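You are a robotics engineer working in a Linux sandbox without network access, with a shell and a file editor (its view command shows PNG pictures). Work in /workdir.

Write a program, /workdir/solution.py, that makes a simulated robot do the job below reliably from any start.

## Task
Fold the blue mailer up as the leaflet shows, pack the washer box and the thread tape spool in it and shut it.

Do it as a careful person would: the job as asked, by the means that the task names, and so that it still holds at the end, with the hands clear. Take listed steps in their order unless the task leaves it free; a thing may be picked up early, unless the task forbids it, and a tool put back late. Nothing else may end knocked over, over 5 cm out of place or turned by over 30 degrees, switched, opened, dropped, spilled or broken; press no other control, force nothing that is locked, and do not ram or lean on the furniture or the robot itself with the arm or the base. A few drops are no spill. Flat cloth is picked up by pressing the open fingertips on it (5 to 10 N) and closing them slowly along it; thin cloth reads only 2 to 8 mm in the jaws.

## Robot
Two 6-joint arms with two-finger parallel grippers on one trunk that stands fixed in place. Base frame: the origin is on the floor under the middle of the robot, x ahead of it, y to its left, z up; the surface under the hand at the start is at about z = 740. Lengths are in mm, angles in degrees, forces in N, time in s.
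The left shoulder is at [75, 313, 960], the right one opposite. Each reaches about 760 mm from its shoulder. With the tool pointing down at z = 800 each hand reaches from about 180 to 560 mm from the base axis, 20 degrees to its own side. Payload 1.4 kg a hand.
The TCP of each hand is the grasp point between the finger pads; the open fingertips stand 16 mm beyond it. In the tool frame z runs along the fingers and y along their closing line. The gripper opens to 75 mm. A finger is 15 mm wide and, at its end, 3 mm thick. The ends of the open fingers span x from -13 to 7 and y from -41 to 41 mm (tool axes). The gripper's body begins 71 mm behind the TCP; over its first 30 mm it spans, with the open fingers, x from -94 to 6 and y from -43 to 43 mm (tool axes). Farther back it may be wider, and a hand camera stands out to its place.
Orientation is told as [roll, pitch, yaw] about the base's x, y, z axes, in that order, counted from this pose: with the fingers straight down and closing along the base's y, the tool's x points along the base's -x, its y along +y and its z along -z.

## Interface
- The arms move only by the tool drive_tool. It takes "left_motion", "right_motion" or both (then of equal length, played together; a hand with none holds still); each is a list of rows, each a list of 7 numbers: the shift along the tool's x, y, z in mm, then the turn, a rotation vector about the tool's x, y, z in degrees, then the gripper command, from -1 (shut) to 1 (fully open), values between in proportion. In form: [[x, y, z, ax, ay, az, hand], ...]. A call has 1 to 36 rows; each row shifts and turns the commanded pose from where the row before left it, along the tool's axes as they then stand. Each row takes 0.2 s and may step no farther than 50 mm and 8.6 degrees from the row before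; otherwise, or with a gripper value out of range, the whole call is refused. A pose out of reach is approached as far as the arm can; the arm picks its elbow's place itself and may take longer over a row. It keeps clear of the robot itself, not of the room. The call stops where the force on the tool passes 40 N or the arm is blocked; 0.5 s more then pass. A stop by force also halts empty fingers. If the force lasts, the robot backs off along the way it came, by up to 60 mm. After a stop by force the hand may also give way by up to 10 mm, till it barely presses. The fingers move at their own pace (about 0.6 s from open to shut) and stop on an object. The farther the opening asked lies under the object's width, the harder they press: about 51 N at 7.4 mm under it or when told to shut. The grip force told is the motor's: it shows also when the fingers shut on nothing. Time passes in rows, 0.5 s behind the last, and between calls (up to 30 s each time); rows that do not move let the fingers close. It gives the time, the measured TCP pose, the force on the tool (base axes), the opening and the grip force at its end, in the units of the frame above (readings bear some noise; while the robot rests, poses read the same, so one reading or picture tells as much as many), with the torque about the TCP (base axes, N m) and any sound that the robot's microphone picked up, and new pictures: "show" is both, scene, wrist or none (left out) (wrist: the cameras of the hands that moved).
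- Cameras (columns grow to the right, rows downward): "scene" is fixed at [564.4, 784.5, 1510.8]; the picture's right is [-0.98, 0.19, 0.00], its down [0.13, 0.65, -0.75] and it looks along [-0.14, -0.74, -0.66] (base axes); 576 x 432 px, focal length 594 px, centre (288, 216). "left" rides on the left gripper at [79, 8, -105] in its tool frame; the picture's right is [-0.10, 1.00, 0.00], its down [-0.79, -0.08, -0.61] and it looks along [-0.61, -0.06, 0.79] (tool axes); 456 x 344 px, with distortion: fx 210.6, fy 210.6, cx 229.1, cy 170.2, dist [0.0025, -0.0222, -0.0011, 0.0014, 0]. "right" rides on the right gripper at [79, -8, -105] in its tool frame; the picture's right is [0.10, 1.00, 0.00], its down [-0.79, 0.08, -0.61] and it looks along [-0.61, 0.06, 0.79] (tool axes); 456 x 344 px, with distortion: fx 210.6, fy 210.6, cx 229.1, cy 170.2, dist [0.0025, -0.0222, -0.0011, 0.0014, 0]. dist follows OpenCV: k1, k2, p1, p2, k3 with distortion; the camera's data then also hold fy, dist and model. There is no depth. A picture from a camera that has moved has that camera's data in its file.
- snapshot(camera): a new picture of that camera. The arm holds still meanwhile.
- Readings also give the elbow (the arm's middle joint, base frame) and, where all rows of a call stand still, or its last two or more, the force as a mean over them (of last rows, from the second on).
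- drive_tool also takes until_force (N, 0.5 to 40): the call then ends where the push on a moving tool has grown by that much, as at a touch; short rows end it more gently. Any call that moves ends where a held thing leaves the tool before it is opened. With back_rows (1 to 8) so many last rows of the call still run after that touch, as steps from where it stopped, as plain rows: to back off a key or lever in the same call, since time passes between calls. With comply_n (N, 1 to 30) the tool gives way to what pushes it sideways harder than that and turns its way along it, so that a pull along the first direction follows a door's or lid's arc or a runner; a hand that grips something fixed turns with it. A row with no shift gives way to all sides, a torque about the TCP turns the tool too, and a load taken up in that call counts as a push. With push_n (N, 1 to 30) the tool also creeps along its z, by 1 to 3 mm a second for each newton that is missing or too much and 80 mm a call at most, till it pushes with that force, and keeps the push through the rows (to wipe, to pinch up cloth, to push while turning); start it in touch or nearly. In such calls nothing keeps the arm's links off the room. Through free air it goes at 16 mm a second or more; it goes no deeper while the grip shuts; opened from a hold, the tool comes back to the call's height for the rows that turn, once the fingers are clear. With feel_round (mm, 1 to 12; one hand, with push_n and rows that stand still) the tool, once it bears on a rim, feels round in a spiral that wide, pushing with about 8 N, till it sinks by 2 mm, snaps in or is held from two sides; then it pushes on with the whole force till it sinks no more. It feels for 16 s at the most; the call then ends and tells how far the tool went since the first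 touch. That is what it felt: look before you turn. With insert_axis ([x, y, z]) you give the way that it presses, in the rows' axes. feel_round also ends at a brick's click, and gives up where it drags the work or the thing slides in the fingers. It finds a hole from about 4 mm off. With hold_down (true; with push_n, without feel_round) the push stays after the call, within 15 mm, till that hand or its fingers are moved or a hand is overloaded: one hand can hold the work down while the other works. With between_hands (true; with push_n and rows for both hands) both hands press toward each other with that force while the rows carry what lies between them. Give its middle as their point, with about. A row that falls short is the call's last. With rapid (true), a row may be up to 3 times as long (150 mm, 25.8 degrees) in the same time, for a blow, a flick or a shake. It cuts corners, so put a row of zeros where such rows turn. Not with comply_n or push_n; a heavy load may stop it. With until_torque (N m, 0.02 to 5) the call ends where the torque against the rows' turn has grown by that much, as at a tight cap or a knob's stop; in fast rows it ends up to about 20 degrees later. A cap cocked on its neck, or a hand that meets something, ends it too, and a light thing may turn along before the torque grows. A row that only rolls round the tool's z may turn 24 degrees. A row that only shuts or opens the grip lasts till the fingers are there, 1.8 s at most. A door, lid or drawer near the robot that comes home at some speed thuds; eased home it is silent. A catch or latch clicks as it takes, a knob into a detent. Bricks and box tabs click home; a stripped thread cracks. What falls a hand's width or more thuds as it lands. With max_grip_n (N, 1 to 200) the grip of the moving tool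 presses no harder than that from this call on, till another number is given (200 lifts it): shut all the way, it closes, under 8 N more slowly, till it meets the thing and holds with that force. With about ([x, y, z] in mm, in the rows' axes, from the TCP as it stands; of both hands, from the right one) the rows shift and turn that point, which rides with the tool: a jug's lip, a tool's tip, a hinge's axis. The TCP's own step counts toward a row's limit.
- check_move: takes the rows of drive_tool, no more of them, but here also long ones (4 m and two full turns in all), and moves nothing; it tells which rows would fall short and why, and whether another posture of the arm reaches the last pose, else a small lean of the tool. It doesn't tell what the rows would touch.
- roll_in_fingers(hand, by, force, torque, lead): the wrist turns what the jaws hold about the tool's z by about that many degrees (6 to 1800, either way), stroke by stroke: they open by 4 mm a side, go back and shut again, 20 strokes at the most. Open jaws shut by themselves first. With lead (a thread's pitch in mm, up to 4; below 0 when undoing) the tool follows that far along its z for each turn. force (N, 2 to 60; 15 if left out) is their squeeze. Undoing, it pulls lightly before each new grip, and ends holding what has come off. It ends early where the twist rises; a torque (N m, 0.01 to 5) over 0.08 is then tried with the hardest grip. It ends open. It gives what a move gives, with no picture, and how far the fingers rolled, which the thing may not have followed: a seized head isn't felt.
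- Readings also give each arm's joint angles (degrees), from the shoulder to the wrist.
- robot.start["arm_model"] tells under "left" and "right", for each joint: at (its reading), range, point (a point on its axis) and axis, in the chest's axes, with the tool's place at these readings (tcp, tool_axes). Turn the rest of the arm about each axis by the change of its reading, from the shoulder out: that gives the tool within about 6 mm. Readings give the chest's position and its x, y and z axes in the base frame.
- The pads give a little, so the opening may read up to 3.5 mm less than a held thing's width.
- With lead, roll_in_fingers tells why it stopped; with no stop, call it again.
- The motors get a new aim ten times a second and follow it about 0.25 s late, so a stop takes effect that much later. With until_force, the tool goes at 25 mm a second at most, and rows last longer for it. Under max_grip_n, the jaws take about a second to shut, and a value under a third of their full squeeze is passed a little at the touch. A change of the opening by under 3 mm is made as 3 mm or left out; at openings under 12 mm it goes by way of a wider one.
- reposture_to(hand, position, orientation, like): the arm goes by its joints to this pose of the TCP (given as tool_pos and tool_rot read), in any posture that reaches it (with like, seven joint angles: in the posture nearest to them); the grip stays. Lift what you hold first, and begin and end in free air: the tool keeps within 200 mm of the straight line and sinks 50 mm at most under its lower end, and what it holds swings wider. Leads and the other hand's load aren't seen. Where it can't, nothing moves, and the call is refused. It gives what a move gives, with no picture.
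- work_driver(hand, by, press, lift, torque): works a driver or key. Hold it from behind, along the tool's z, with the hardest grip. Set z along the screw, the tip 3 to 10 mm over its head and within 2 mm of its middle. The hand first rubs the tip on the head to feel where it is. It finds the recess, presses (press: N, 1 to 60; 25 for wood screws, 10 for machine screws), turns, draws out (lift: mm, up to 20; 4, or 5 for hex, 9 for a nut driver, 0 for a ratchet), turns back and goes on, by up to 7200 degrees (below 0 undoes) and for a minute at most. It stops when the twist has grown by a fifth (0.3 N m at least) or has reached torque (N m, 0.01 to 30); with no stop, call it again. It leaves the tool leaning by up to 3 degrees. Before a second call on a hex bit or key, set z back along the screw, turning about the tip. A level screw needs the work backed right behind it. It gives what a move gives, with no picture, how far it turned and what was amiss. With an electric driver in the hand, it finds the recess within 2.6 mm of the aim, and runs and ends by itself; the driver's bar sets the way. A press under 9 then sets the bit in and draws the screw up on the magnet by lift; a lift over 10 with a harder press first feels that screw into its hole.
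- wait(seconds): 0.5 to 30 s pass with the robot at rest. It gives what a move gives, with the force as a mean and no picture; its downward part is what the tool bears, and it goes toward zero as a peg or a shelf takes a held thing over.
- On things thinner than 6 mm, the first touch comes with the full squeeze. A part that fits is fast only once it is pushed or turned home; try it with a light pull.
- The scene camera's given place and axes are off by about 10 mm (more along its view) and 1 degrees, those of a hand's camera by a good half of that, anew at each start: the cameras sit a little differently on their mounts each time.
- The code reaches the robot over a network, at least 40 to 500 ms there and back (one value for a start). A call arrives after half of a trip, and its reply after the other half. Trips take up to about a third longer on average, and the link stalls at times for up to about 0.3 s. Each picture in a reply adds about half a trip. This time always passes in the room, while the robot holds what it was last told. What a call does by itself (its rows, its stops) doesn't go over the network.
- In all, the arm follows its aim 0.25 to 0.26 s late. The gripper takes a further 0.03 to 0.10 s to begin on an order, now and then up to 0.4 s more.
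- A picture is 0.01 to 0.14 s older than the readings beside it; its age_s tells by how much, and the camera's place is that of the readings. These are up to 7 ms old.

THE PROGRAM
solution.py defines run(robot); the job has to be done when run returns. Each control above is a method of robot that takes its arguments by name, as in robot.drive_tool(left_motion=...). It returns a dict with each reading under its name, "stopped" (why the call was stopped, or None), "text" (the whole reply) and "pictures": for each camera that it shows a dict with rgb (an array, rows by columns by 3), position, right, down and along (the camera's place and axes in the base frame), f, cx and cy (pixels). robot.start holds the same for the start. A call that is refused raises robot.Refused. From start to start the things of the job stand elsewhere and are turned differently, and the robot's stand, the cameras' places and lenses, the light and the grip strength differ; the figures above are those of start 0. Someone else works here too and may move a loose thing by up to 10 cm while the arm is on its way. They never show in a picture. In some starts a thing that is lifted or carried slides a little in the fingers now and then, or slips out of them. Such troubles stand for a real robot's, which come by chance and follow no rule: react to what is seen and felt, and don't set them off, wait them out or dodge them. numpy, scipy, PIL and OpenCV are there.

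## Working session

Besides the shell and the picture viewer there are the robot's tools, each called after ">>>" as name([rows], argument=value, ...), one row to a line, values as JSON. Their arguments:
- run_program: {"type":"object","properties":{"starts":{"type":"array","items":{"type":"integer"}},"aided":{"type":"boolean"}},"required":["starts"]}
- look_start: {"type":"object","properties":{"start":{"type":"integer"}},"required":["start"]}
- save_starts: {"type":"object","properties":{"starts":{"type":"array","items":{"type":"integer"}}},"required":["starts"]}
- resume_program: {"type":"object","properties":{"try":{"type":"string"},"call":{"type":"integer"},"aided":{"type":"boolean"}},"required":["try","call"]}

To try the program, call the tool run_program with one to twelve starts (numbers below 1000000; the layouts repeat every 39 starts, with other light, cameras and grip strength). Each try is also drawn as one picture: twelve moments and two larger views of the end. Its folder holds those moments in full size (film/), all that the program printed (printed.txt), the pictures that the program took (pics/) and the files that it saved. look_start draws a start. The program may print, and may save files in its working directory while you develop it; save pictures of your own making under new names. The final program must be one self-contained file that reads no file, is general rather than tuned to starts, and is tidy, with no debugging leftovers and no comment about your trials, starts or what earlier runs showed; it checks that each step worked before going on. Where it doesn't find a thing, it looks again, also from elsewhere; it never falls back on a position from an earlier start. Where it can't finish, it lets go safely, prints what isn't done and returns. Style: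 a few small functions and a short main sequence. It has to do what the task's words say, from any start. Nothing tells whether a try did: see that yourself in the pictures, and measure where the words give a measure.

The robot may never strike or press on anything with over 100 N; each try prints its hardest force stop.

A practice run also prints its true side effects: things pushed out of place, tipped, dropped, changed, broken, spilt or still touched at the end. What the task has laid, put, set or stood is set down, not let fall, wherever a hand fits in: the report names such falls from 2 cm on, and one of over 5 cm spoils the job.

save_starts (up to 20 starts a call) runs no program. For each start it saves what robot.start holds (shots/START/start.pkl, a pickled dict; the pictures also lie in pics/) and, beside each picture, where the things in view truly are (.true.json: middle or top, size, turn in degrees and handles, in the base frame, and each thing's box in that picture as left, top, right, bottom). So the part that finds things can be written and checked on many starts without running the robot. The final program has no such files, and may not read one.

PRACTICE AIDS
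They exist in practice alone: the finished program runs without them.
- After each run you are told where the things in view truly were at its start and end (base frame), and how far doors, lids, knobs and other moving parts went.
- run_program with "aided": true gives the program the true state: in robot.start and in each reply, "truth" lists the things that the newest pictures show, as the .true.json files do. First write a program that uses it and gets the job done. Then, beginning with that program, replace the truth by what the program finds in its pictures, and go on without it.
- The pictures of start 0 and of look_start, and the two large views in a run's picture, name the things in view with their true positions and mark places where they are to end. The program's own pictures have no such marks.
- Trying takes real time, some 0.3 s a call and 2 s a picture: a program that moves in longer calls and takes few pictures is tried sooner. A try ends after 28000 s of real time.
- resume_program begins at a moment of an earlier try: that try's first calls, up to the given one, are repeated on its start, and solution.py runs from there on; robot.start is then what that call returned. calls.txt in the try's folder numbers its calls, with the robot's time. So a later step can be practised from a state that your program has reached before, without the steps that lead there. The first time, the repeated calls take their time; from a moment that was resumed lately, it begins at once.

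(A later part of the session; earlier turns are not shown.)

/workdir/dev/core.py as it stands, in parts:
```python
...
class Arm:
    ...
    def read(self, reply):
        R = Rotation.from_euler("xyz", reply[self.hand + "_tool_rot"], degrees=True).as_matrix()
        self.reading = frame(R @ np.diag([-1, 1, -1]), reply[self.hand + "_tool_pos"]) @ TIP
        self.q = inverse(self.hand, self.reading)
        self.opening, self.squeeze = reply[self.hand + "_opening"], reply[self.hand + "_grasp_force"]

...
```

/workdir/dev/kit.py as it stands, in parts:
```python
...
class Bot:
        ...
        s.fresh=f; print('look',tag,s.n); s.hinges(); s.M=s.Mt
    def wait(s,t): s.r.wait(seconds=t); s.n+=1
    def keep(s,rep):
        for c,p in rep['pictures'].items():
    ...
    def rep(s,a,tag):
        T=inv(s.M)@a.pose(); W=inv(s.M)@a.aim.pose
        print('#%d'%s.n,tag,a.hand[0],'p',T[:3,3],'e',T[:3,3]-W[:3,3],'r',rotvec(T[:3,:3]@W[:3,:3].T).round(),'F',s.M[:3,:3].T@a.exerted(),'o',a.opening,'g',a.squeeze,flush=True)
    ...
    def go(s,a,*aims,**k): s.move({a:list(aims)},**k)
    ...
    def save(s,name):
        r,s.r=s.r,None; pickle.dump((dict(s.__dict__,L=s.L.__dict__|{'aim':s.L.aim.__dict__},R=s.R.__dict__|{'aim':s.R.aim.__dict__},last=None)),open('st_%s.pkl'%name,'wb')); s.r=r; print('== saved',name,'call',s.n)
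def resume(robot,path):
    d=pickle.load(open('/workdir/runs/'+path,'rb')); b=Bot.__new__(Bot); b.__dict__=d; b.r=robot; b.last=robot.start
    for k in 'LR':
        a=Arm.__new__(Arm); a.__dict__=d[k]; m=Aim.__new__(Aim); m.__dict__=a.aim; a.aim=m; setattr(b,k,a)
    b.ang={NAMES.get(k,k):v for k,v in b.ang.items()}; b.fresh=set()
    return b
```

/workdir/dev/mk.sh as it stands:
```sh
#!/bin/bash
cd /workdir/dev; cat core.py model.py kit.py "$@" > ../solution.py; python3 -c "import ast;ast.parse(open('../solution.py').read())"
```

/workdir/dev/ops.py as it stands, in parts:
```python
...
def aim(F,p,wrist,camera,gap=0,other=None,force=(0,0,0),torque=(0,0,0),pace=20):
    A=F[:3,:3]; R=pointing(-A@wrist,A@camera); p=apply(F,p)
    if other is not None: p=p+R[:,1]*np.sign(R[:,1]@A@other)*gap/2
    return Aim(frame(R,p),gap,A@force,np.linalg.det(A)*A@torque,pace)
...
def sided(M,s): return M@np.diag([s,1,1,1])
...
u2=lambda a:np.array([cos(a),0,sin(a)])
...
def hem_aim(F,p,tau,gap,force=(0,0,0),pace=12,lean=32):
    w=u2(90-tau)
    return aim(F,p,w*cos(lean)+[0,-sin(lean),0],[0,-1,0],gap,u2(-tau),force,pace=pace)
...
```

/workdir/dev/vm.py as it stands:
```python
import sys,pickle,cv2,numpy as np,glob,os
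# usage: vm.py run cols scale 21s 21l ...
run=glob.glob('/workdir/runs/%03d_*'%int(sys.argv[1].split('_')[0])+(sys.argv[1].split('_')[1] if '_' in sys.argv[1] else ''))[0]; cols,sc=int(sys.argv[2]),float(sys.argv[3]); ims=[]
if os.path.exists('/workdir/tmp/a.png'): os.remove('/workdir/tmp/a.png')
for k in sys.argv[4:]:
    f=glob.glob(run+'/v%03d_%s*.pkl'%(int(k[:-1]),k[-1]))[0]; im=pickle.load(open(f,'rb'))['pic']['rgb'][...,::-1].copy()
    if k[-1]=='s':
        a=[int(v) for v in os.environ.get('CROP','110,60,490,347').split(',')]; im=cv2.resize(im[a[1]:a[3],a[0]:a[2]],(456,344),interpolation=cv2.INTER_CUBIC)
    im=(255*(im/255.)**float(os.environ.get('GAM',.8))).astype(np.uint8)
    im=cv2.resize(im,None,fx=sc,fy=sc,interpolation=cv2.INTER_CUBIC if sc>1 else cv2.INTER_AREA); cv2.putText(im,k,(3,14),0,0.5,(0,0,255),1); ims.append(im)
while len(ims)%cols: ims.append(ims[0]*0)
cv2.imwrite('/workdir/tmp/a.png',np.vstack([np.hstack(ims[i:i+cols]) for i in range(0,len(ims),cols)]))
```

>>> resume_program(try="030_start0", call=78, aided=true)

```text
start 0: the program ran to its end; ended at 243 s after 12 calls; force stops 0; side effects: returns lid is still touched; returns right dust is still touched; returns left side is still touched; picture: runs/031_start0/film.png
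truly, at the start (base frame, mm): blue mailer middle [364.0, 16.0, 741.0], turned -137.0 degrees; washer box middle [567.0, 229.0, 749.0], turned -178.0 degrees; blue mailer inside top [366.0, 13.0, 743.0], turned -137.0 degrees; thread tape spool middle [633.0, 96.0, 748.0], turned 35.0 degrees; blue mailer right outer wall middle [278.0, -65.0, 741.0], turned to -0.0 degrees (shut 90.0, open 0.0); blue mailer right wall top middle [254.0, -87.0, 741.0], turned to 0.0 degrees (shut 90.0, open 0.0); blue mailer right front ear middle [229.0, 1.0, 741.0], turned to -0.0 degrees (shut 90.0, open 0.0); blue mailer right inner wall middle [231.0, -109.0, 741.0], turned to 0.0 degrees (shut 90.0, open 0.0); blue mailer right back ear middle [340.0, -118.0, 741.0], turned to 0.0 degrees (shut 90.0, open 0.0); blue mailer front wall middle [307.0, 76.0, 741.0], turned to -0.0 degrees (shut 90.0, open 0.0); blue mailer back wall middle [421.0, -45.0, 741.0], turned to -0.0 degrees (shut 90.0, open 0.0); blue mailer right lid wing middle [405.0, -172.0, 741.0], turned to 0.0 degrees (shut 90.0, open 0.0); blue mailer lid middle [476.0, -104.0, 741.0], turned to -0.0 degrees (shut 90.0, open 0.0); blue mailer left front ear middle [387.0, 149.0, 741.0], turned to -0.0 degrees (shut 90.0, open 0.0); blue mailer left outer wall middle [449.0, 96.0, 741.0], turned to -0.0 degrees (shut 90.0, open 0.0); blue mailer left back ear middle [499.0, 30.0, 741.0], turned to 0.0 degrees (shut 90.0, open 0.0)
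truly, at the end (base frame, mm): blue mailer middle [387.0, 3.0, 742.0], turned -93.0 degrees; washer box middle [567.0, 229.0, 749.0], turned -178.0 degrees; blue mailer inside top [391.0, 3.0, 743.0], turned -93.0 degrees; thread tape spool middle [633.0, 96.0, 748.0], turned 35.0 degrees; blue mailer left inner wall middle [391.0, 83.0, 774.0], turned to 107.3 degrees (shut 90.0, open 0.0); blue mailer left outer wall middle [391.0, 91.0, 771.0], turned to 89.7 degrees (shut 90.0, open 0.0); blue mailer right lid wing middle [449.0, -99.0, 852.0], turned to -1.5 degrees (shut 90.0, open 0.0); blue mailer left wall top middle [391.0, 88.0, 801.0], turned to 69.8 degrees (shut 90.0, open 0.0); blue mailer left front ear middle [357.0, 90.0, 772.0], turned to 89.5 degrees (shut 90.0, open 0.0); blue mailer left back ear middle [425.0, 86.0, 772.0], turned to 89.5 degrees (shut 90.0, open 0.0); blue mailer lid middle [454.0, -1.0, 851.0], turned to 0.5 degrees (shut 90.0, open 0.0); blue mailer right back ear middle [416.0, -87.0, 772.0], turned to 82.9 degrees (shut 90.0, open 0.0); blue mailer front wall middle [329.0, 6.0, 770.0], turned to 81.9 degrees (shut 90.0, open 0.0); blue mailer back wall middle [444.0, 0.0, 771.0], turned to 82.6 degrees (shut 90.0, open 0.0); blue mailer tuck flap middle [463.0, -1.0, 929.0], turned to -0.0 degrees (shut 90.0, open 0.0); blue mailer left lid wing middle [459.0, 97.0, 852.0], turned to 0.0 degrees (shut 90.0, open 0.0)
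truly, parts that move: blue mailer right outer wall turns from 90 (shut) to 0 (open) degrees: -0 at the start, -0 to 8.9 on the way, 0.9 at the end; blue mailer right wall top turns from 90 (shut) to 0 (open) degrees: 0 at the start, 0 to 3 on the way, 1.2 at the end; blue mailer right front ear turns from 90 (shut) to 0 (open) degrees: -0 at the start, -0 to 88.1 on the way, 88 at the end; blue mailer right inner wall turns from 90 (shut) to 0 (open) degrees: 0 at the start, 0 to 2.3 on the way, 1.3 at the end; blue mailer right back ear turns from 90 (shut) to 0 (open) degrees: 0 at the start, 0 to 83.4 on the way, 82.9 at the end; blue mailer front wall turns from 90 (shut) to 0 (open) degrees: -0 at the start, -0 to 88.1 on the way, 81.9 at the end; blue mailer back wall turns from 90 (shut) to 0 (open) degrees: -0 at the start, -0 to 87.9 on the way, 82.6 at the end; blue mailer right lid wing turns from 90 (shut) to 0 (open) degrees: 0 at the start, -1.6 to 0.2 on the way, -1.5 at the end
#80 lid r p [ 62.1  51.  110.8] e [ 0.1  1.  -2.6] r [-1. -0. -0.] F [-0.6  0.8  0.3] o 7.2 g 0.6
       back=87 bearL=90 bearR=83 fearL=93 fearR=88? front=81 innerL=35 outerL=90 topL=65 [399.0, -2.0, 741.0] -93.0 0
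#81 roll115 l p [-67.6  -0.2  46.8] e [ 0.9 -0.2  1.3] r [ 0. -0.  0.] F [-0.   0.2 -2.9] o 43.5 g 0.4
#82 roll130 l p [-68.   -1.2  39.5] e [ 3.1 -1.2  0.4] r [-0. -1. -0.] F [-0.4  0.4 -2.8] o 38.5 g 0.6
#83 roll145 l p [-71.1  -2.4  32.3] e [ 3.5 -2.4 -0.8] r [-0. -0. -0.] F [-0.2  0.9 -3.8] o 29.0 g 1.3
#84 roll160 l p [-77.1  -3.4  28.3] e [ 2.1 -3.4 -2.3] r [-0. -0. -0.] F [-0.3  0.3 -3.9] o 21.8 g 0.6
== saved p call 84
#85 p14 l p [-77.5  -5.7  27.1] e [ 5.2 -5.7 -0.9] r [-1. -1. -1.] F [-1.2  0.8 -2.7] o 15.8 g 7.3
       back=86 bearL=89 bearR=83 fearL=89 fearR=88? front=82 innerL=90 outerL=89 topL=79 [396.0, -5.0, 741.0] -93.0 0
#86 light l p [-79.   -5.2  27. ] e [ 5.7 -5.2 -1. ] r [-1. -2. -1.] F [-1.5  0.1 -4.3] o 15.5 g 7.0
       back=87 bearL=89 bearR=83 fearL=89 fearR=88? front=82 innerL=91 outerL=89 topL=79 [396.0, -5.0, 741.0] -93.0 0
#87 f12 l p [-79.1  -7.5  23.8] e [ 5.6 -7.5 -2.2] r [-2. -2. -1.] F [ -1.3   0.7 -10.8] o 15.8 g 8.2
       back=87 bearL=89 bearR=83 fearL=89 fearR=88? front=82 innerL=91 outerL=89 topL=79 [396.0, -5.0, 741.0] -93.0 0
#88 f18 l p [-79.6 -11.   19. ] e [  5.1 -11.   -7. ] r [-2. -2. -1.] F [ -1.8  -0.3 -15. ] o 16.0 g 8.9
       back=87 bearL=89 bearR=83 fearL=89 fearR=88? front=82 innerL=91 outerL=89 topL=79 [396.0, -5.0, 741.0] -93.0 0
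#89 f24 l p [-94.5 -33.   -0.5] e [ -9.8 -33.  -26.5] r [-7.  1. -1.] F [ -2.9  -2.7 -13.7] o 15.2 g 4.4
       back=82 bearL=90 bearR=83 fearL=90 fearR=88? front=82 innerL=104 outerL=90 topL=70 [381.0, 9.0, 741.0] -91.0 0
time_s: 240.5
left_tool_pos: [358.6, 85.3, 759.7]
left_tool_rot: [-0.7, -27.3, -2.4]
left_contact_force: [1.4, -2.5, 16.7]
left_ft_torque: [-0.04, -0.04, 0.06]
left_opening: 15.2
left_grasp_force: 4.4
#90 open l p [-77.6  -2.7  18.3] e [-2.9 -2.7  0.3] r [-0.  0.  0.] F [ 0.3  0.4 -0.6] o 30.0 g 0.1
       back=83 bearL=90 bearR=83 fearL=90 fearR=88? front=82 innerL=107 outerL=90 topL=70 [387.0, 3.0, 742.0] -93.0 0
```

```bash
cd /workdir/dev; CROP=200,150,380,286 python3 vm.py 31 2 1.4 85l 89l 90l 90s; grep -i -l "click" ../runs/031_start0/* 2>/dev/null; tail -5 ../runs/031_start0/calls.txt
```

```text
86 236.8 s drive_tool
87 238.0 s drive_tool
88 239.2 s drive_tool
89 240.5 s drive_tool
90 243.1 s drive_tool
```

View /workdir/tmp/a.png

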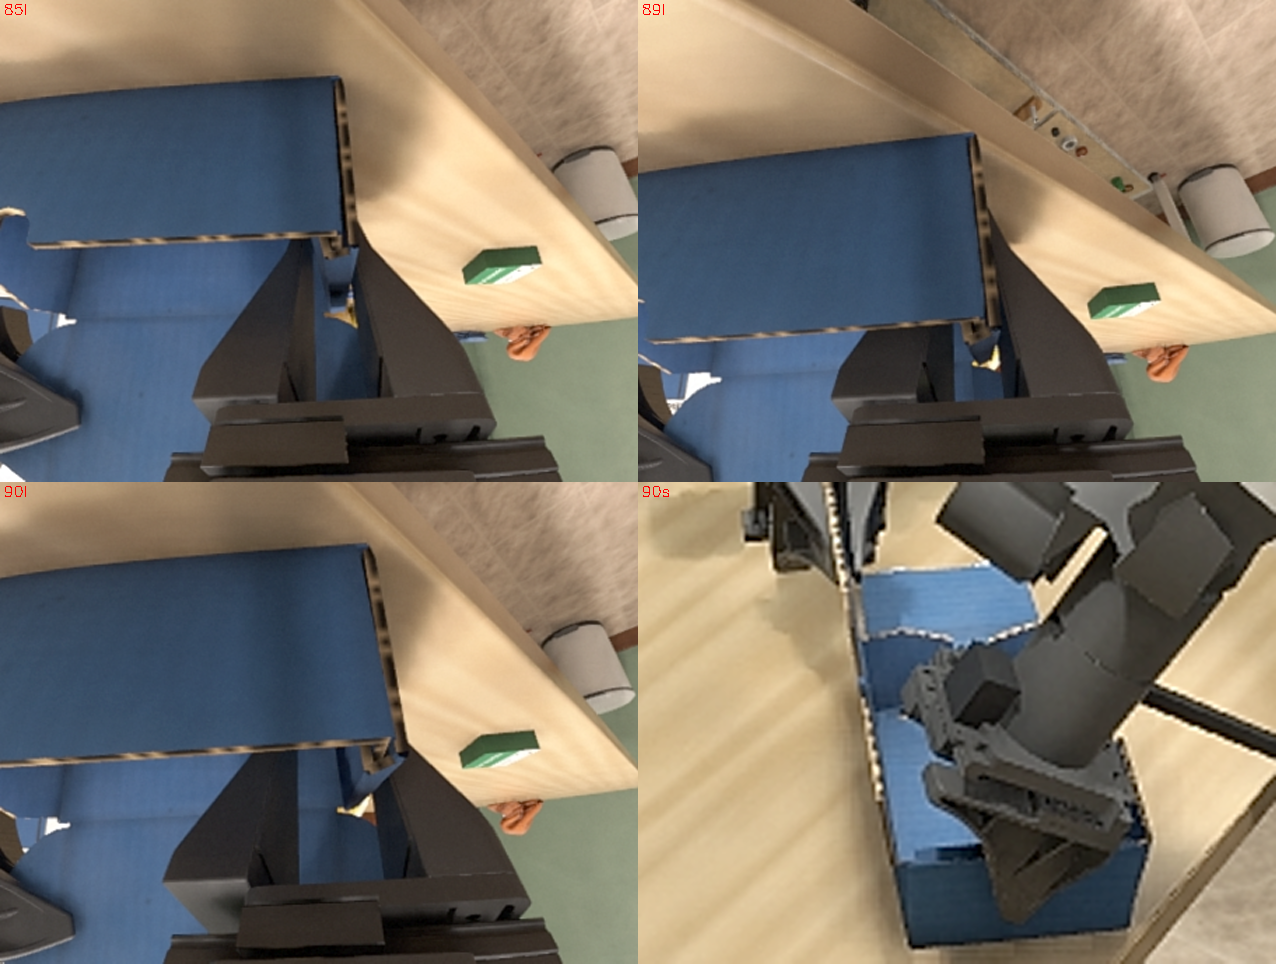

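```bash
cd /workdir/dev
python3 - <<'E'
s=open('kit.py').read()
a=s.index("            snd=["); e=s.index("            bad=[")
s=s[:a]+"            s.hear(s.last)\n"+s[e:]
s=s.replace("    def wait(s,t): s.r.wait(seconds=t); s.n+=1\n","""    def wait(s,t): s.n+=1; s.hear(s.r.wait(seconds=t))
    def hear(s,rep):
        for l in rep['text'].split('\\n'):
            if l and not l.startswith(('time_s','left_','right_','chest','left joints','right joints')): print('  TEXT',s.n,l[:150],[k for k in rep if not k.startswith(('left_','right_','chest'))])
""")
open('kit.py','w').write(s)
E
cat > e19.py <<'E'
def run(robot):
    b=resume(robot,'031_start0/st_p.pkl'); L=b.L; F=sided(b.M,-1)
    at=lambda g,z=22,f=0:hem_aim(F,[89.7-g,0,z] if g>10 else [84.7,0,z],0,g,[0,0,-f])
    b.go(L,at(20,20,1),at(18,12,1),show='wrist',tag='p18')
    for g in (14,11,0):
        b.go(L,at(g,12,3),at(g,12,3),show='wrist',tag='p%d'%g,max_grip_n=20)
    b.go(L,at(16,12),at(22,12),show='wrist',tag='open')
    b.go(L,hem_aim(F,[74,0,12],0,22),hem_aim(F,[74,0,80],0,22),show='both',tag='up'); b.save('up')
    top=lambda z,f=0:aim(F,[84.7,0,z],[0,-.2,1],[1,-1,0],0,force=[0,0,-f])
    b.go(L,top(80),top(66),top(62,5),show='both',tag='f5')
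    for f in (12,20,28): b.go(L,top(61,f),show='wrist',tag='f%d'%f)
    b.go(L,top(62),top(90),show='both',tag='off')
E
./mk.sh ops.py e19.py
```

```text
(no output)
```

>>> resume_program(try="031_start0", call=84, aided=true)

```text
start 0: the program ran to its end; ended at 253 s after 11 calls; force stops 0; side effects: returns lid is still touched; returns right dust is still touched; returns left side is still touched; returns left inner is still touched; picture: runs/032_start0/film.png
truly, at the start (base frame, mm): blue mailer middle [364.0, 16.0, 741.0], turned -137.0 degrees; washer box middle [567.0, 229.0, 749.0], turned -178.0 degrees; blue mailer inside top [366.0, 13.0, 743.0], turned -137.0 degrees; thread tape spool middle [633.0, 96.0, 748.0], turned 35.0 degrees; blue mailer right outer wall middle [278.0, -65.0, 741.0], turned to -0.0 degrees (shut 90.0, open 0.0); blue mailer right wall top middle [254.0, -87.0, 741.0], turned to 0.0 degrees (shut 90.0, open 0.0); blue mailer right front ear middle [229.0, 1.0, 741.0], turned to -0.0 degrees (shut 90.0, open 0.0); blue mailer right inner wall middle [231.0, -109.0, 741.0], turned to 0.0 degrees (shut 90.0, open 0.0); blue mailer right back ear middle [340.0, -118.0, 741.0], turned to 0.0 degrees (shut 90.0, open 0.0); blue mailer front wall middle [307.0, 76.0, 741.0], turned to -0.0 degrees (shut 90.0, open 0.0); blue mailer back wall middle [421.0, -45.0, 741.0], turned to -0.0 degrees (shut 90.0, open 0.0); blue mailer right lid wing middle [405.0, -172.0, 741.0], turned to 0.0 degrees (shut 90.0, open 0.0); blue mailer lid middle [476.0, -104.0, 741.0], turned to -0.0 degrees (shut 90.0, open 0.0); blue mailer left front ear middle [387.0, 149.0, 741.0], turned to -0.0 degrees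 (shut 90.0, open 0.0); blue mailer left outer wall middle [449.0, 96.0, 741.0], turned to -0.0 degrees (shut 90.0, open 0.0); blue mailer left back ear middle [499.0, 30.0, 741.0], turned to 0.0 degrees (shut 90.0, open 0.0)
truly, at the end (base frame, mm): blue mailer middle [389.0, 25.0, 791.0], turned -109.0 degrees; washer box middle [567.0, 229.0, 749.0], turned -178.0 degrees; blue mailer inside top [393.0, 23.0, 791.0], turned -109.0 degrees; thread tape spool middle [633.0, 96.0, 748.0], turned 35.0 degrees; blue mailer left outer wall middle [425.0, 98.0, 836.0], turned to 90.4 degrees (shut 90.0, open 0.0); blue mailer left front ear middle [393.0, 103.0, 848.0], turned to 90.0 degrees (shut 90.0, open 0.0); blue mailer left inner wall middle [424.0, 91.0, 838.0], turned to 118.5 degrees (shut 90.0, open 0.0); blue mailer right lid wing middle [439.0, -112.0, 855.0], turned to -16.4 degrees (shut 90.0, open 0.0); blue mailer left wall top middle [432.0, 86.0, 863.0], turned to 61.0 degrees (shut 90.0, open 0.0); blue mailer left back ear middle [453.0, 87.0, 824.0], turned to 90.0 degrees (shut 90.0, open 0.0); blue mailer lid middle [465.0, -20.0, 875.0], turned to 8.7 degrees (shut 90.0, open 0.0); blue mailer right back ear middle [397.0, -73.0, 790.0], turned to 83.1 degrees (shut 90.0, open 0.0); blue mailer front wall middle [344.0, 31.0, 837.0], turned to 82.1 degrees (shut 90.0, open 0.0); blue mailer back wall middle [447.0, 3.0, 800.0], turned to 86.7 degrees (shut 90.0, open 0.0); blue mailer left lid wing middle [497.0, 71.0, 895.0], turned to 0.0 degrees (shut 90.0, open 0.0); blue mailer tuck flap middle [479.0, -41.0, 949.0], turned to -0.0 degrees (shut 90.0, open 0.0)
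truly, parts that move: blue mailer right outer wall turns from 90 (shut) to 0 (open) degrees: -0 at the start, -0 to 0.9 on the way, 0.9 at the end; blue mailer right wall top turns from 90 (shut) to 0 (open) degrees: 0 at the start, 0 to 1.2 on the way, 1.2 at the end; blue mailer right front ear turns from 90 (shut) to 0 (open) degrees: -0 at the start, -0 to 88 on the way, 87.7 at the end; blue mailer right inner wall turns from 90 (shut) to 0 (open) degrees: 0 at the start, 0 to 1.3 on the way, 1.3 at the end; blue mailer right back ear turns from 90 (shut) to 0 (open) degrees: 0 at the start, 0 to 83.3 on the way, 83.1 at the end; blue mailer front wall turns from 90 (shut) to 0 (open) degrees: -0 at the start, -0 to 88.1 on the way, 82.1 at the end; blue mailer back wall turns from 90 (shut) to 0 (open) degrees: -0 at the start, -0 to 89.5 on the way, 86.7 at the end; blue mailer right lid wing turns from 90 (shut) to 0 (open) degrees: 0 at the start, -17.4 to 0.2 on the way, -16.4 at the end
  2.2  25.1] e [ 4.3  2.2 13.1] r [ 1. -2. -0.] F [ 0.2  2.5 -5.2] o 17.5 g 6.7
       back=90 bearL=89 bearR=83 fearL=89 fearR=88 front=82 innerL=85 outerL=89 topL=82 [402.0, -7.0, 741.0] -94.0 0
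#86 p14 l p [-76.4   2.3  24.9] e [ 6.3  2.3 12.9] r [ 1. -2. -0.] F [ 0.3  3.1 -8.2] o 16.2 g 14.4
       back=90 bearL=90 bearR=83 fearL=91 fearR=88 front=83 innerL=90 outerL=90 topL=78 [402.0, -7.0, 741.0] -94.0 0
#87 p11 l p [-76.9   2.5  25.1] e [ 7.3  2.5 13.1] r [ 1. -2. -0.] F [ 0.4  3.5 -8.8] o 15.5 g 17.1
       back=90 bearL=90 bearR=83 fearL=92 fearR=88 front=83 innerL=93 outerL=90 topL=76 [402.0, -7.0, 741.0] -94.0 0
#88 p0 l p [-76.8   2.2  25.3] e [ 7.9  2.2 13.3] r [ 1. -2. -0.] F [ 0.4  3.6 -9.7] o 14.8 g 16.5
       back=90 bearL=90 bearR=83 fearL=92 fearR=88 front=82 innerL=97 outerL=90 topL=73 [402.0, -7.0, 741.0] -94.0 0
#89 open l p [-79.7   0.5  14.6] e [-1.   0.5  2.6] r [ 0. -0.  0.] F [ 0.1  0.2 -0.7] o 21.8 g 0.7
       back=88 bearL=89 bearR=83 fearL=89 fearR=88 front=82 innerL=92 outerL=89 topL=75 [400.0, 0.0, 741.0] -95.0 0
#90 up l p [-89.7  -6.9  74.8] e [-4.7 -6.9 -5.2] r [-1.  1. -0.] F [0.1 0.1 0.9] o 21.8 g 1.2
       back=89 bearL=89 bearR=83 fearL=89 fearR=88? front=82 innerL=91 lid=3 outerL=89 topL=74 [390.0, 14.0, 779.0] -94.0 14
== saved up call 90
#91 f5 l p [-97.7  26.5  66. ] e [-13.   26.5   4. ] r [ 6. -0.  9.] F [ 2.2 -5.5  1.9] o 15.0 g 23.7
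       back=87 bearL=90 bearR=83 fearL=90 fearR=88? front=82 innerL=110 lid=8 outerL=90 topL=70 wingR=-17 [402.0, 22.0, 776.0] -112.0 19
#92 f12 l p [-97.   23.6  55.3] e [-12.3  23.6  -5.7] r [ 5. -1.  9.] F [ 1.6 -6.  -0.3] o 16.0 g 21.8
       back=87 bearL=90 bearR=83 fearL=90 fearR=88? front=82 innerL=110 lid=8 outerL=90 topL=70 wingR=-17 [400.0, 19.0, 769.0] -112.0 18
#93 f20 l p [-94.5  14.1  37.2] e [ -9.8  14.1 -23.8] r [ 2. -2.  9.] F [ 0.2 -6.1 -0.4] o 19.5 g 23.6
       back=87 bearL=90 bearR=83 fearL=90 fearR=88 front=82 innerL=109 lid=9 outerL=90 topL=71 wingR=-17 [393.0, 12.0, 761.0] -110.0 18
#94 f28 l p [-93.3  11.   31.2] e [ -8.6  11.  -29.8] r [ 1. -2.  9.] F [-0.2 -6.2 -6.1] o 20.0 g 22.2
       back=87 bearL=90 bearR=83 fearL=90 fearR=88 front=82 innerL=109 lid=9 outerL=90 topL=71 wingR=-17 [391.0, 10.0, 758.0] -110.0 18
#95 off l p [-101.    11.5   86. ] e [-16.3  11.5  -4. ] r [2. 1. 7.] F [ 2.5 -3.   7.2] o 19.0 g 16.2
       back=87 bearL=90 bearR=83 fearL=90 fearR=88? front=82 innerL=118 lid=9 outerL=90 topL=61 wingR=-16 [389.0, 25.0, 791.0] -109.0 23
```

```bash
cd /workdir/dev
cat > e20.py <<'E'
def run(robot):
    b=resume(robot,'031_start0/st_p.pkl'); L=b.L; F=sided(b.M,-1)
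    at=lambda g,z=22,f=0:hem_aim(F,[89.7-g-3,0,z] if g>10 else [84.7-3,0,z],0,g,[0,0,-f])
    b.go(L,at(16,28,1),at(0,28,1),at(0,28,1),show='wrist',tag='hard',max_grip_n=40)
    b.go(L,at(0,28,2),at(0,28,2),at(0,28,2),show='wrist',tag='light',max_grip_n=8)
    for z,f in ((26,10),(22,14),(18,16),(14,16)):
        b.go(L,at(0,z,f),show='wrist',tag='f%d'%f)
    b.go(L,at(0,14,0),show='wrist',tag='ease',max_grip_n=3)
    b.go(L,at(14,14),at(18,14),at(24,14),at(32,14),show='both',tag='open')
E
./mk.sh ops.py e20.py
```

```text
(no output)
```

>>> resume_program(try="031_start0", call=84, aided=true)

```text
start 0: the program ran to its end; ended at 244 s after 8 calls; force stops 0; side effects: returns lid is still touched; returns left side is still touched; returns left inner is still touched; picture: runs/033_start0/film.png
truly, at the start (base frame, mm): blue mailer middle [364.0, 16.0, 741.0], turned -137.0 degrees; washer box middle [567.0, 229.0, 749.0], turned -178.0 degrees; blue mailer inside top [366.0, 13.0, 743.0], turned -137.0 degrees; thread tape spool middle [633.0, 96.0, 748.0], turned 35.0 degrees; blue mailer right outer wall middle [278.0, -65.0, 741.0], turned to -0.0 degrees (shut 90.0, open 0.0); blue mailer right wall top middle [254.0, -87.0, 741.0], turned to 0.0 degrees (shut 90.0, open 0.0); blue mailer right front ear middle [229.0, 1.0, 741.0], turned to -0.0 degrees (shut 90.0, open 0.0); blue mailer right inner wall middle [231.0, -109.0, 741.0], turned to 0.0 degrees (shut 90.0, open 0.0); blue mailer right back ear middle [340.0, -118.0, 741.0], turned to 0.0 degrees (shut 90.0, open 0.0); blue mailer front wall middle [307.0, 76.0, 741.0], turned to -0.0 degrees (shut 90.0, open 0.0); blue mailer back wall middle [421.0,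 -45.0, 741.0], turned to -0.0 degrees (shut 90.0, open 0.0); blue mailer right lid wing middle [405.0, -172.0, 741.0], turned to 0.0 degrees (shut 90.0, open 0.0); blue mailer lid middle [476.0, -104.0, 741.0], turned to -0.0 degrees (shut 90.0, open 0.0); blue mailer left front ear middle [387.0, 149.0, 741.0], turned to -0.0 degrees (shut 90.0, open 0.0); blue mailer left outer wall middle [449.0, 96.0, 741.0], turned to -0.0 degrees (shut 90.0, open 0.0); blue mailer left back ear middle [499.0, 30.0, 741.0], turned to 0.0 degrees (shut 90.0, open 0.0)
truly, at the end (base frame, mm): blue mailer middle [399.0, -3.0, 742.0], turned -94.0 degrees; washer box middle [567.0, 229.0, 749.0], turned -178.0 degrees; blue mailer inside top [403.0, -3.0, 743.0], turned -94.0 degrees; thread tape spool middle [633.0, 96.0, 748.0], turned 35.0 degrees; blue mailer left inner wall middle [404.0, 69.0, 777.0], turned to 91.7 degrees (shut 90.0, open 0.0); blue mailer left outer wall middle [406.0, 86.0, 771.0], turned to 88.4 degrees (shut 90.0, open 0.0); blue mailer left front ear middle [371.0, 85.0, 772.0], turned to 89.1 degrees (shut 90.0, open 0.0); blue mailer right lid wing middle [448.0, -105.0, 853.0], turned to 0.2 degrees (shut 90.0, open 0.0); blue mailer left wall top middle [405.0, 84.0, 801.0], turned to 65.1 degrees (shut 90.0, open 0.0); blue mailer left back ear middle [436.0, 80.0, 770.0], turned to 89.3 degrees (shut 90.0, open 0.0); blue mailer lid middle [456.0, -7.0, 852.0], turned to 1.2 degrees (shut 90.0, open 0.0); blue mailer front wall middle [341.0, 2.0, 770.0], turned to 81.7 degrees (shut 90.0, open 0.0); blue mailer right back ear middle [424.0, -92.0, 770.0], turned to 83.0 degrees (shut 90.0, open 0.0); blue mailer back wall middle [454.0,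 -7.0, 771.0], turned to 87.9 degrees (shut 90.0, open 0.0); blue mailer tuck flap middle [457.0, -7.0, 930.0], turned to -0.0 degrees (shut 90.0, open 0.0); blue mailer left lid wing middle [463.0, 91.0, 853.0], turned to 0.0 degrees (shut 90.0, open 0.0)
truly, parts that move: blue mailer right outer wall turns from 90 (shut) to 0 (open) degrees: -0 at the start, -0 to -0 on the way, -0 at the end; blue mailer right wall top turns from 90 (shut) to 0 (open) degrees: 0 at the start, 0 to 0 on the way, 0 at the end; blue mailer right front ear turns from 90 (shut) to 0 (open) degrees: -0 at the start, -0 to -0 on the way, -0 at the end; blue mailer right inner wall turns from 90 (shut) to 0 (open) degrees: 0 at the start, 0 to 0 on the way, 0 at the end; blue mailer right back ear turns from 90 (shut) to 0 (open) degrees: 0 at the start, 0 to 83.2 on the way, 83 at the end; blue mailer front wall turns from 90 (shut) to 0 (open) degrees: -0 at the start, -0 to 82.3 on the way, 81.7 at the end; blue mailer back wall turns from 90 (shut) to 0 (open) degrees: -0 at the start, -0 to 88.8 on the way, 87.9 at the end; blue mailer right lid wing turns from 90 (shut) to 0 (open) degrees: 0 at the start, 0 to 0.2 on the way, 0.2 at the end
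#85 hard l p [-80.3  -2.8  29.4] e [ 1.4 -2.8  1.4] r [-1. -1. -0.] F [-1.  -0.1  0.7] o 8.5 g 36.5
       back=89 bearL=90 bearR=83 fearL=90 fearR=88? front=82 innerL=110 outerL=90 topL=70 [399.0, -7.0, 743.0] -92.0 1
#86 light l p [-79.8  -3.2  29.2] e [ 1.9 -3.2  1.2] r [-1. -1. -1.] F [-0.9  0.1 -0.7] o 8.5 g 36.9
       back=89 bearL=90 bearR=83 fearL=90 fearR=88? front=82 innerL=110 outerL=90 topL=70 [399.0, -7.0, 743.0] -92.0 1
#87 f10 l p [-78.6  -6.1  26.3] e [ 3.1 -6.1  0.3] r [-1. -1. -1.] F [ -0.7   1.1 -10.6] o 8.5 g 37.3
       back=89 bearL=90 bearR=83 fearL=90 fearR=88? front=82 innerL=110 outerL=90 topL=70 [399.0, -7.0, 743.0] -92.0 1
#88 f14 l p [-79.9  -6.7  24.9] e [ 1.8 -6.7  2.9] r [-1. -1. -1.] F [ -0.3   1.9 -15.5] o 8.5 g 36.9
       back=89 bearL=90 bearR=83 fearL=90 fearR=88? front=82 innerL=110 outerL=90 topL=70 [399.0, -7.0, 743.0] -92.0 1
#89 f16 l p [-79.8  -8.7  23.4] e [ 1.9 -8.7  5.4] r [-2. -1. -1.] F [  0.3   3.5 -20.4] o 8.5 g 37.4
       back=89 bearL=90 bearR=83 fearL=90 fearR=88? front=82 innerL=110 outerL=90 topL=70 [399.0, -7.0, 743.0] -92.0 1
#90 f16 l p [-80.1  -9.1  21.2] e [ 1.6 -9.1  7.2] r [-2. -1. -1.] F [  0.6   4.3 -22. ] o 8.5 g 37.2
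       back=89 bearL=90 bearR=83 fearL=90 fearR=88? front=82 innerL=110 outerL=90 topL=70 [399.0, -7.0, 743.0] -92.0 1
#91 ease l p [-80.4  -2.6  27.3] e [ 1.3 -2.6 13.3] r [-0. -1. -1.] F [ 1.2  4.8 -7.6] o 8.5 g 37.1
       back=89 bearL=90 bearR=83 fearL=90 fearR=88? front=82 innerL=110 outerL=90 topL=70 [399.0, -7.0, 743.0] -92.0 1
#92 open l p [-72.4  -2.7  13. ] e [-1.7 -2.7 -1. ] r [-0.  0.  0.] F [ 0.2  0.4 -0.2] o 32.0 g 0.1
       back=88 bearL=89 bearR=83 fearL=89 fearR=88? front=82 innerL=92 outerL=88 topL=65 [399.0, -3.0, 742.0] -94.0 0
```

```bash
cd /workdir/dev
cat > e21.py <<'E'
def tab(b):
    a=b.ang; al,be,ga=a['outerL'],a['topL'],a['innerL']; p=np.array([88.2,0,1.5])+58*u2(al)+7*u2(al+be)+58.9*u2(al+be+ga); print('       tab %.1f %.1f %.1f'%(al,be,ga),p[[0,2]],'back',a['back'],'front',a['front'])
def run(robot):
    b=resume(robot,'031_start0/st_p.pkl'); L=b.L; F=sided(b.M,-1); b.hinges=lambda:tab(b)
    at=lambda g,z=22,f=0:hem_aim(F,[89.7-g-3,0,z] if g>10 else [84.7-3,0,z],0,g,[0,0,-f])
    b.go(L,at(27,24,1),at(30,16,2),at(31,10,2),show='wrist',tag='low',max_grip_n=10)
    b.go(L,at(20,10,2),show='wrist',tag='20')
    b.go(L,at(0,10,2),at(0,10,2),at(0,10,2),show='wrist',tag='light')
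    for z,f in ((10,10),(9,16),(8,20)):
        b.go(L,at(0,z,f),show='wrist',tag='f%d'%f)
    b.go(L,at(0,10,2),at(18,10,2),show='wrist',tag='18',max_grip_n=18)
    b.go(L,at(0,10,2),at(0,10,2),at(0,10,2),show='wrist',tag='mid')
    b.go(L,at(0,9,22),show='wrist',tag='f22')
    b.go(L,at(0,10,2),at(14,10),at(18,10),at(24,10),at(32,10),show='wrist',tag='open')
E
./mk.sh ops.py e21.py
```

```text
(no output)
```

>>> resume_program(try="031_start0", call=84, aided=true)

```text
start 0: the program ran to its end; ended at 238 s after 3 calls; force stops 0; side effects: returns lid is still touched; returns left side is still touched; returns left inner is still touched; picture: runs/034_start0/film.png
truly, at the start (base frame, mm): blue mailer middle [364.0, 16.0, 741.0], turned -137.0 degrees; washer box middle [567.0, 229.0, 749.0], turned -178.0 degrees; blue mailer inside top [366.0, 13.0, 743.0], turned -137.0 degrees; thread tape spool middle [633.0, 96.0, 748.0], turned 35.0 degrees; blue mailer right outer wall middle [278.0, -65.0, 741.0], turned to -0.0 degrees (shut 90.0, open 0.0); blue mailer right wall top middle [254.0, -87.0, 741.0], turned to 0.0 degrees (shut 90.0, open 0.0); blue mailer right front ear middle [229.0, 1.0, 741.0], turned to -0.0 degrees (shut 90.0, open 0.0); blue mailer right inner wall middle [231.0, -109.0, 741.0], turned to 0.0 degrees (shut 90.0, open 0.0); blue mailer right back ear middle [340.0, -118.0, 741.0], turned to 0.0 degrees (shut 90.0, open 0.0); blue mailer front wall middle [307.0, 76.0, 741.0], turned to -0.0 degrees (shut 90.0, open 0.0); blue mailer back wall middle [421.0, -45.0, 741.0], turned to -0.0 degrees (shut 90.0, open 0.0); blue mailer right lid wing middle [405.0, -172.0, 741.0], turned to 0.0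 degrees (shut 90.0, open 0.0); blue mailer lid middle [476.0, -104.0, 741.0], turned to -0.0 degrees (shut 90.0, open 0.0); blue mailer left front ear middle [387.0, 149.0, 741.0], turned to -0.0 degrees (shut 90.0, open 0.0); blue mailer left outer wall middle [449.0, 96.0, 741.0], turned to -0.0 degrees (shut 90.0, open 0.0); blue mailer left back ear middle [499.0, 30.0, 741.0], turned to 0.0 degrees (shut 90.0, open 0.0)
truly, at the end (base frame, mm): blue mailer middle [394.0, -3.0, 741.0], turned -93.0 degrees; washer box middle [567.0, 229.0, 749.0], turned -178.0 degrees; blue mailer inside top [398.0, -3.0, 743.0], turned -93.0 degrees; thread tape spool middle [633.0, 96.0, 748.0], turned 35.0 degrees; blue mailer left inner wall middle [398.0, 74.0, 773.0], turned to 94.6 degrees (shut 90.0, open 0.0); blue mailer left outer wall middle [399.0, 85.0, 771.0], turned to 89.1 degrees (shut 90.0, open 0.0); blue mailer right lid wing middle [449.0, -105.0, 852.0], turned to -0.5 degrees (shut 90.0, open 0.0); blue mailer left front ear middle [365.0, 84.0, 772.0], turned to 89.3 degrees (shut 90.0, open 0.0); blue mailer left wall top middle [399.0, 82.0, 800.0], turned to 76.2 degrees (shut 90.0, open 0.0); blue mailer left back ear middle [431.0, 80.0, 771.0], turned to 89.4 degrees (shut 90.0, open 0.0); blue mailer lid middle [455.0, -7.0, 852.0], turned to 1.3 degrees (shut 90.0, open 0.0); blue mailer right back ear middle [422.0, -93.0, 771.0], turned to 83.1 degrees (shut 90.0, open 0.0); blue mailer front wall middle [336.0, 0.0, 770.0], turned to 82.5 degrees (shut 90.0, open 0.0); blue mailer tuck flap middle [458.0, -7.0, 929.0], turned to -0.0 degrees (shut 90.0, open 0.0); blue mailer back wall middle [450.0, -6.0, 771.0], turned to 85.9 degrees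 (shut 90.0, open 0.0); blue mailer left lid wing middle [460.0, 91.0, 852.0], turned to 0.0 degrees (shut 90.0, open 0.0)
truly, parts that move: blue mailer right outer wall turns from 90 (shut) to 0 (open) degrees: -0 at the start, -0 to -0 on the way, -0 at the end; blue mailer right wall top turns from 90 (shut) to 0 (open) degrees: 0 at the start, 0 to 0 on the way, 0 at the end; blue mailer right front ear turns from 90 (shut) to 0 (open) degrees: -0 at the start, -0 to -0 on the way, -0 at the end; blue mailer right inner wall turns from 90 (shut) to 0 (open) degrees: 0 at the start, 0 to 0 on the way, 0 at the end; blue mailer right back ear turns from 90 (shut) to 0 (open) degrees: 0 at the start, 0 to 83.2 on the way, 83.1 at the end; blue mailer front wall turns from 90 (shut) to 0 (open) degrees: -0 at the start, -0 to 82.6 on the way, 82.5 at the end; blue mailer back wall turns from 90 (shut) to 0 (open) degrees: -0 at the start, -0 to 86.8 on the way, 85.9 at the end; blue mailer right lid wing turns from 90 (shut) to 0 (open) degrees: 0 at the start, -0.5 to 0.2 on the way, -0.5 at the end
#85 low l p [-74.5  -2.4   8.6] e [-3.3 -2.4 -1.4] r [-0.  1.  0.] F [ 0.5  0.3 -2.5] o 30.0 g 1.3
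       tab 89.0 82.6 77.2 [61.   5.6] back 86.0 front 82.6
  TEXT 86 stopped in row 1 (left hand): the held thing left the tool; the commanded pose is now the measured one ['stopped', 'text', 'time_s', "left joints allow a turn about the tool's z of", 'stopped in row 1 (left hand)', 'truth', 'pictures']
  !! stopped in row 1 (left hand): the held thing left the tool; the commanded pose is now the measured one []
#86 STOP l p [-78.7  -5.3   5.7] e [0. 0. 0.] r [0. 0. 0.] F [-0.2 -0.2  0.4] o 19.0 g 3.1
#86 STOP r p [ 62.7  49.6 110.9] e [0. 0. 0.] r [0. 0. 0.] F [ 1.  -0.6  0.2] o 7.2 g 0.8
       tab 89.1 76.2 94.6 [72.   3.3] back 85.9 front 82.5
```

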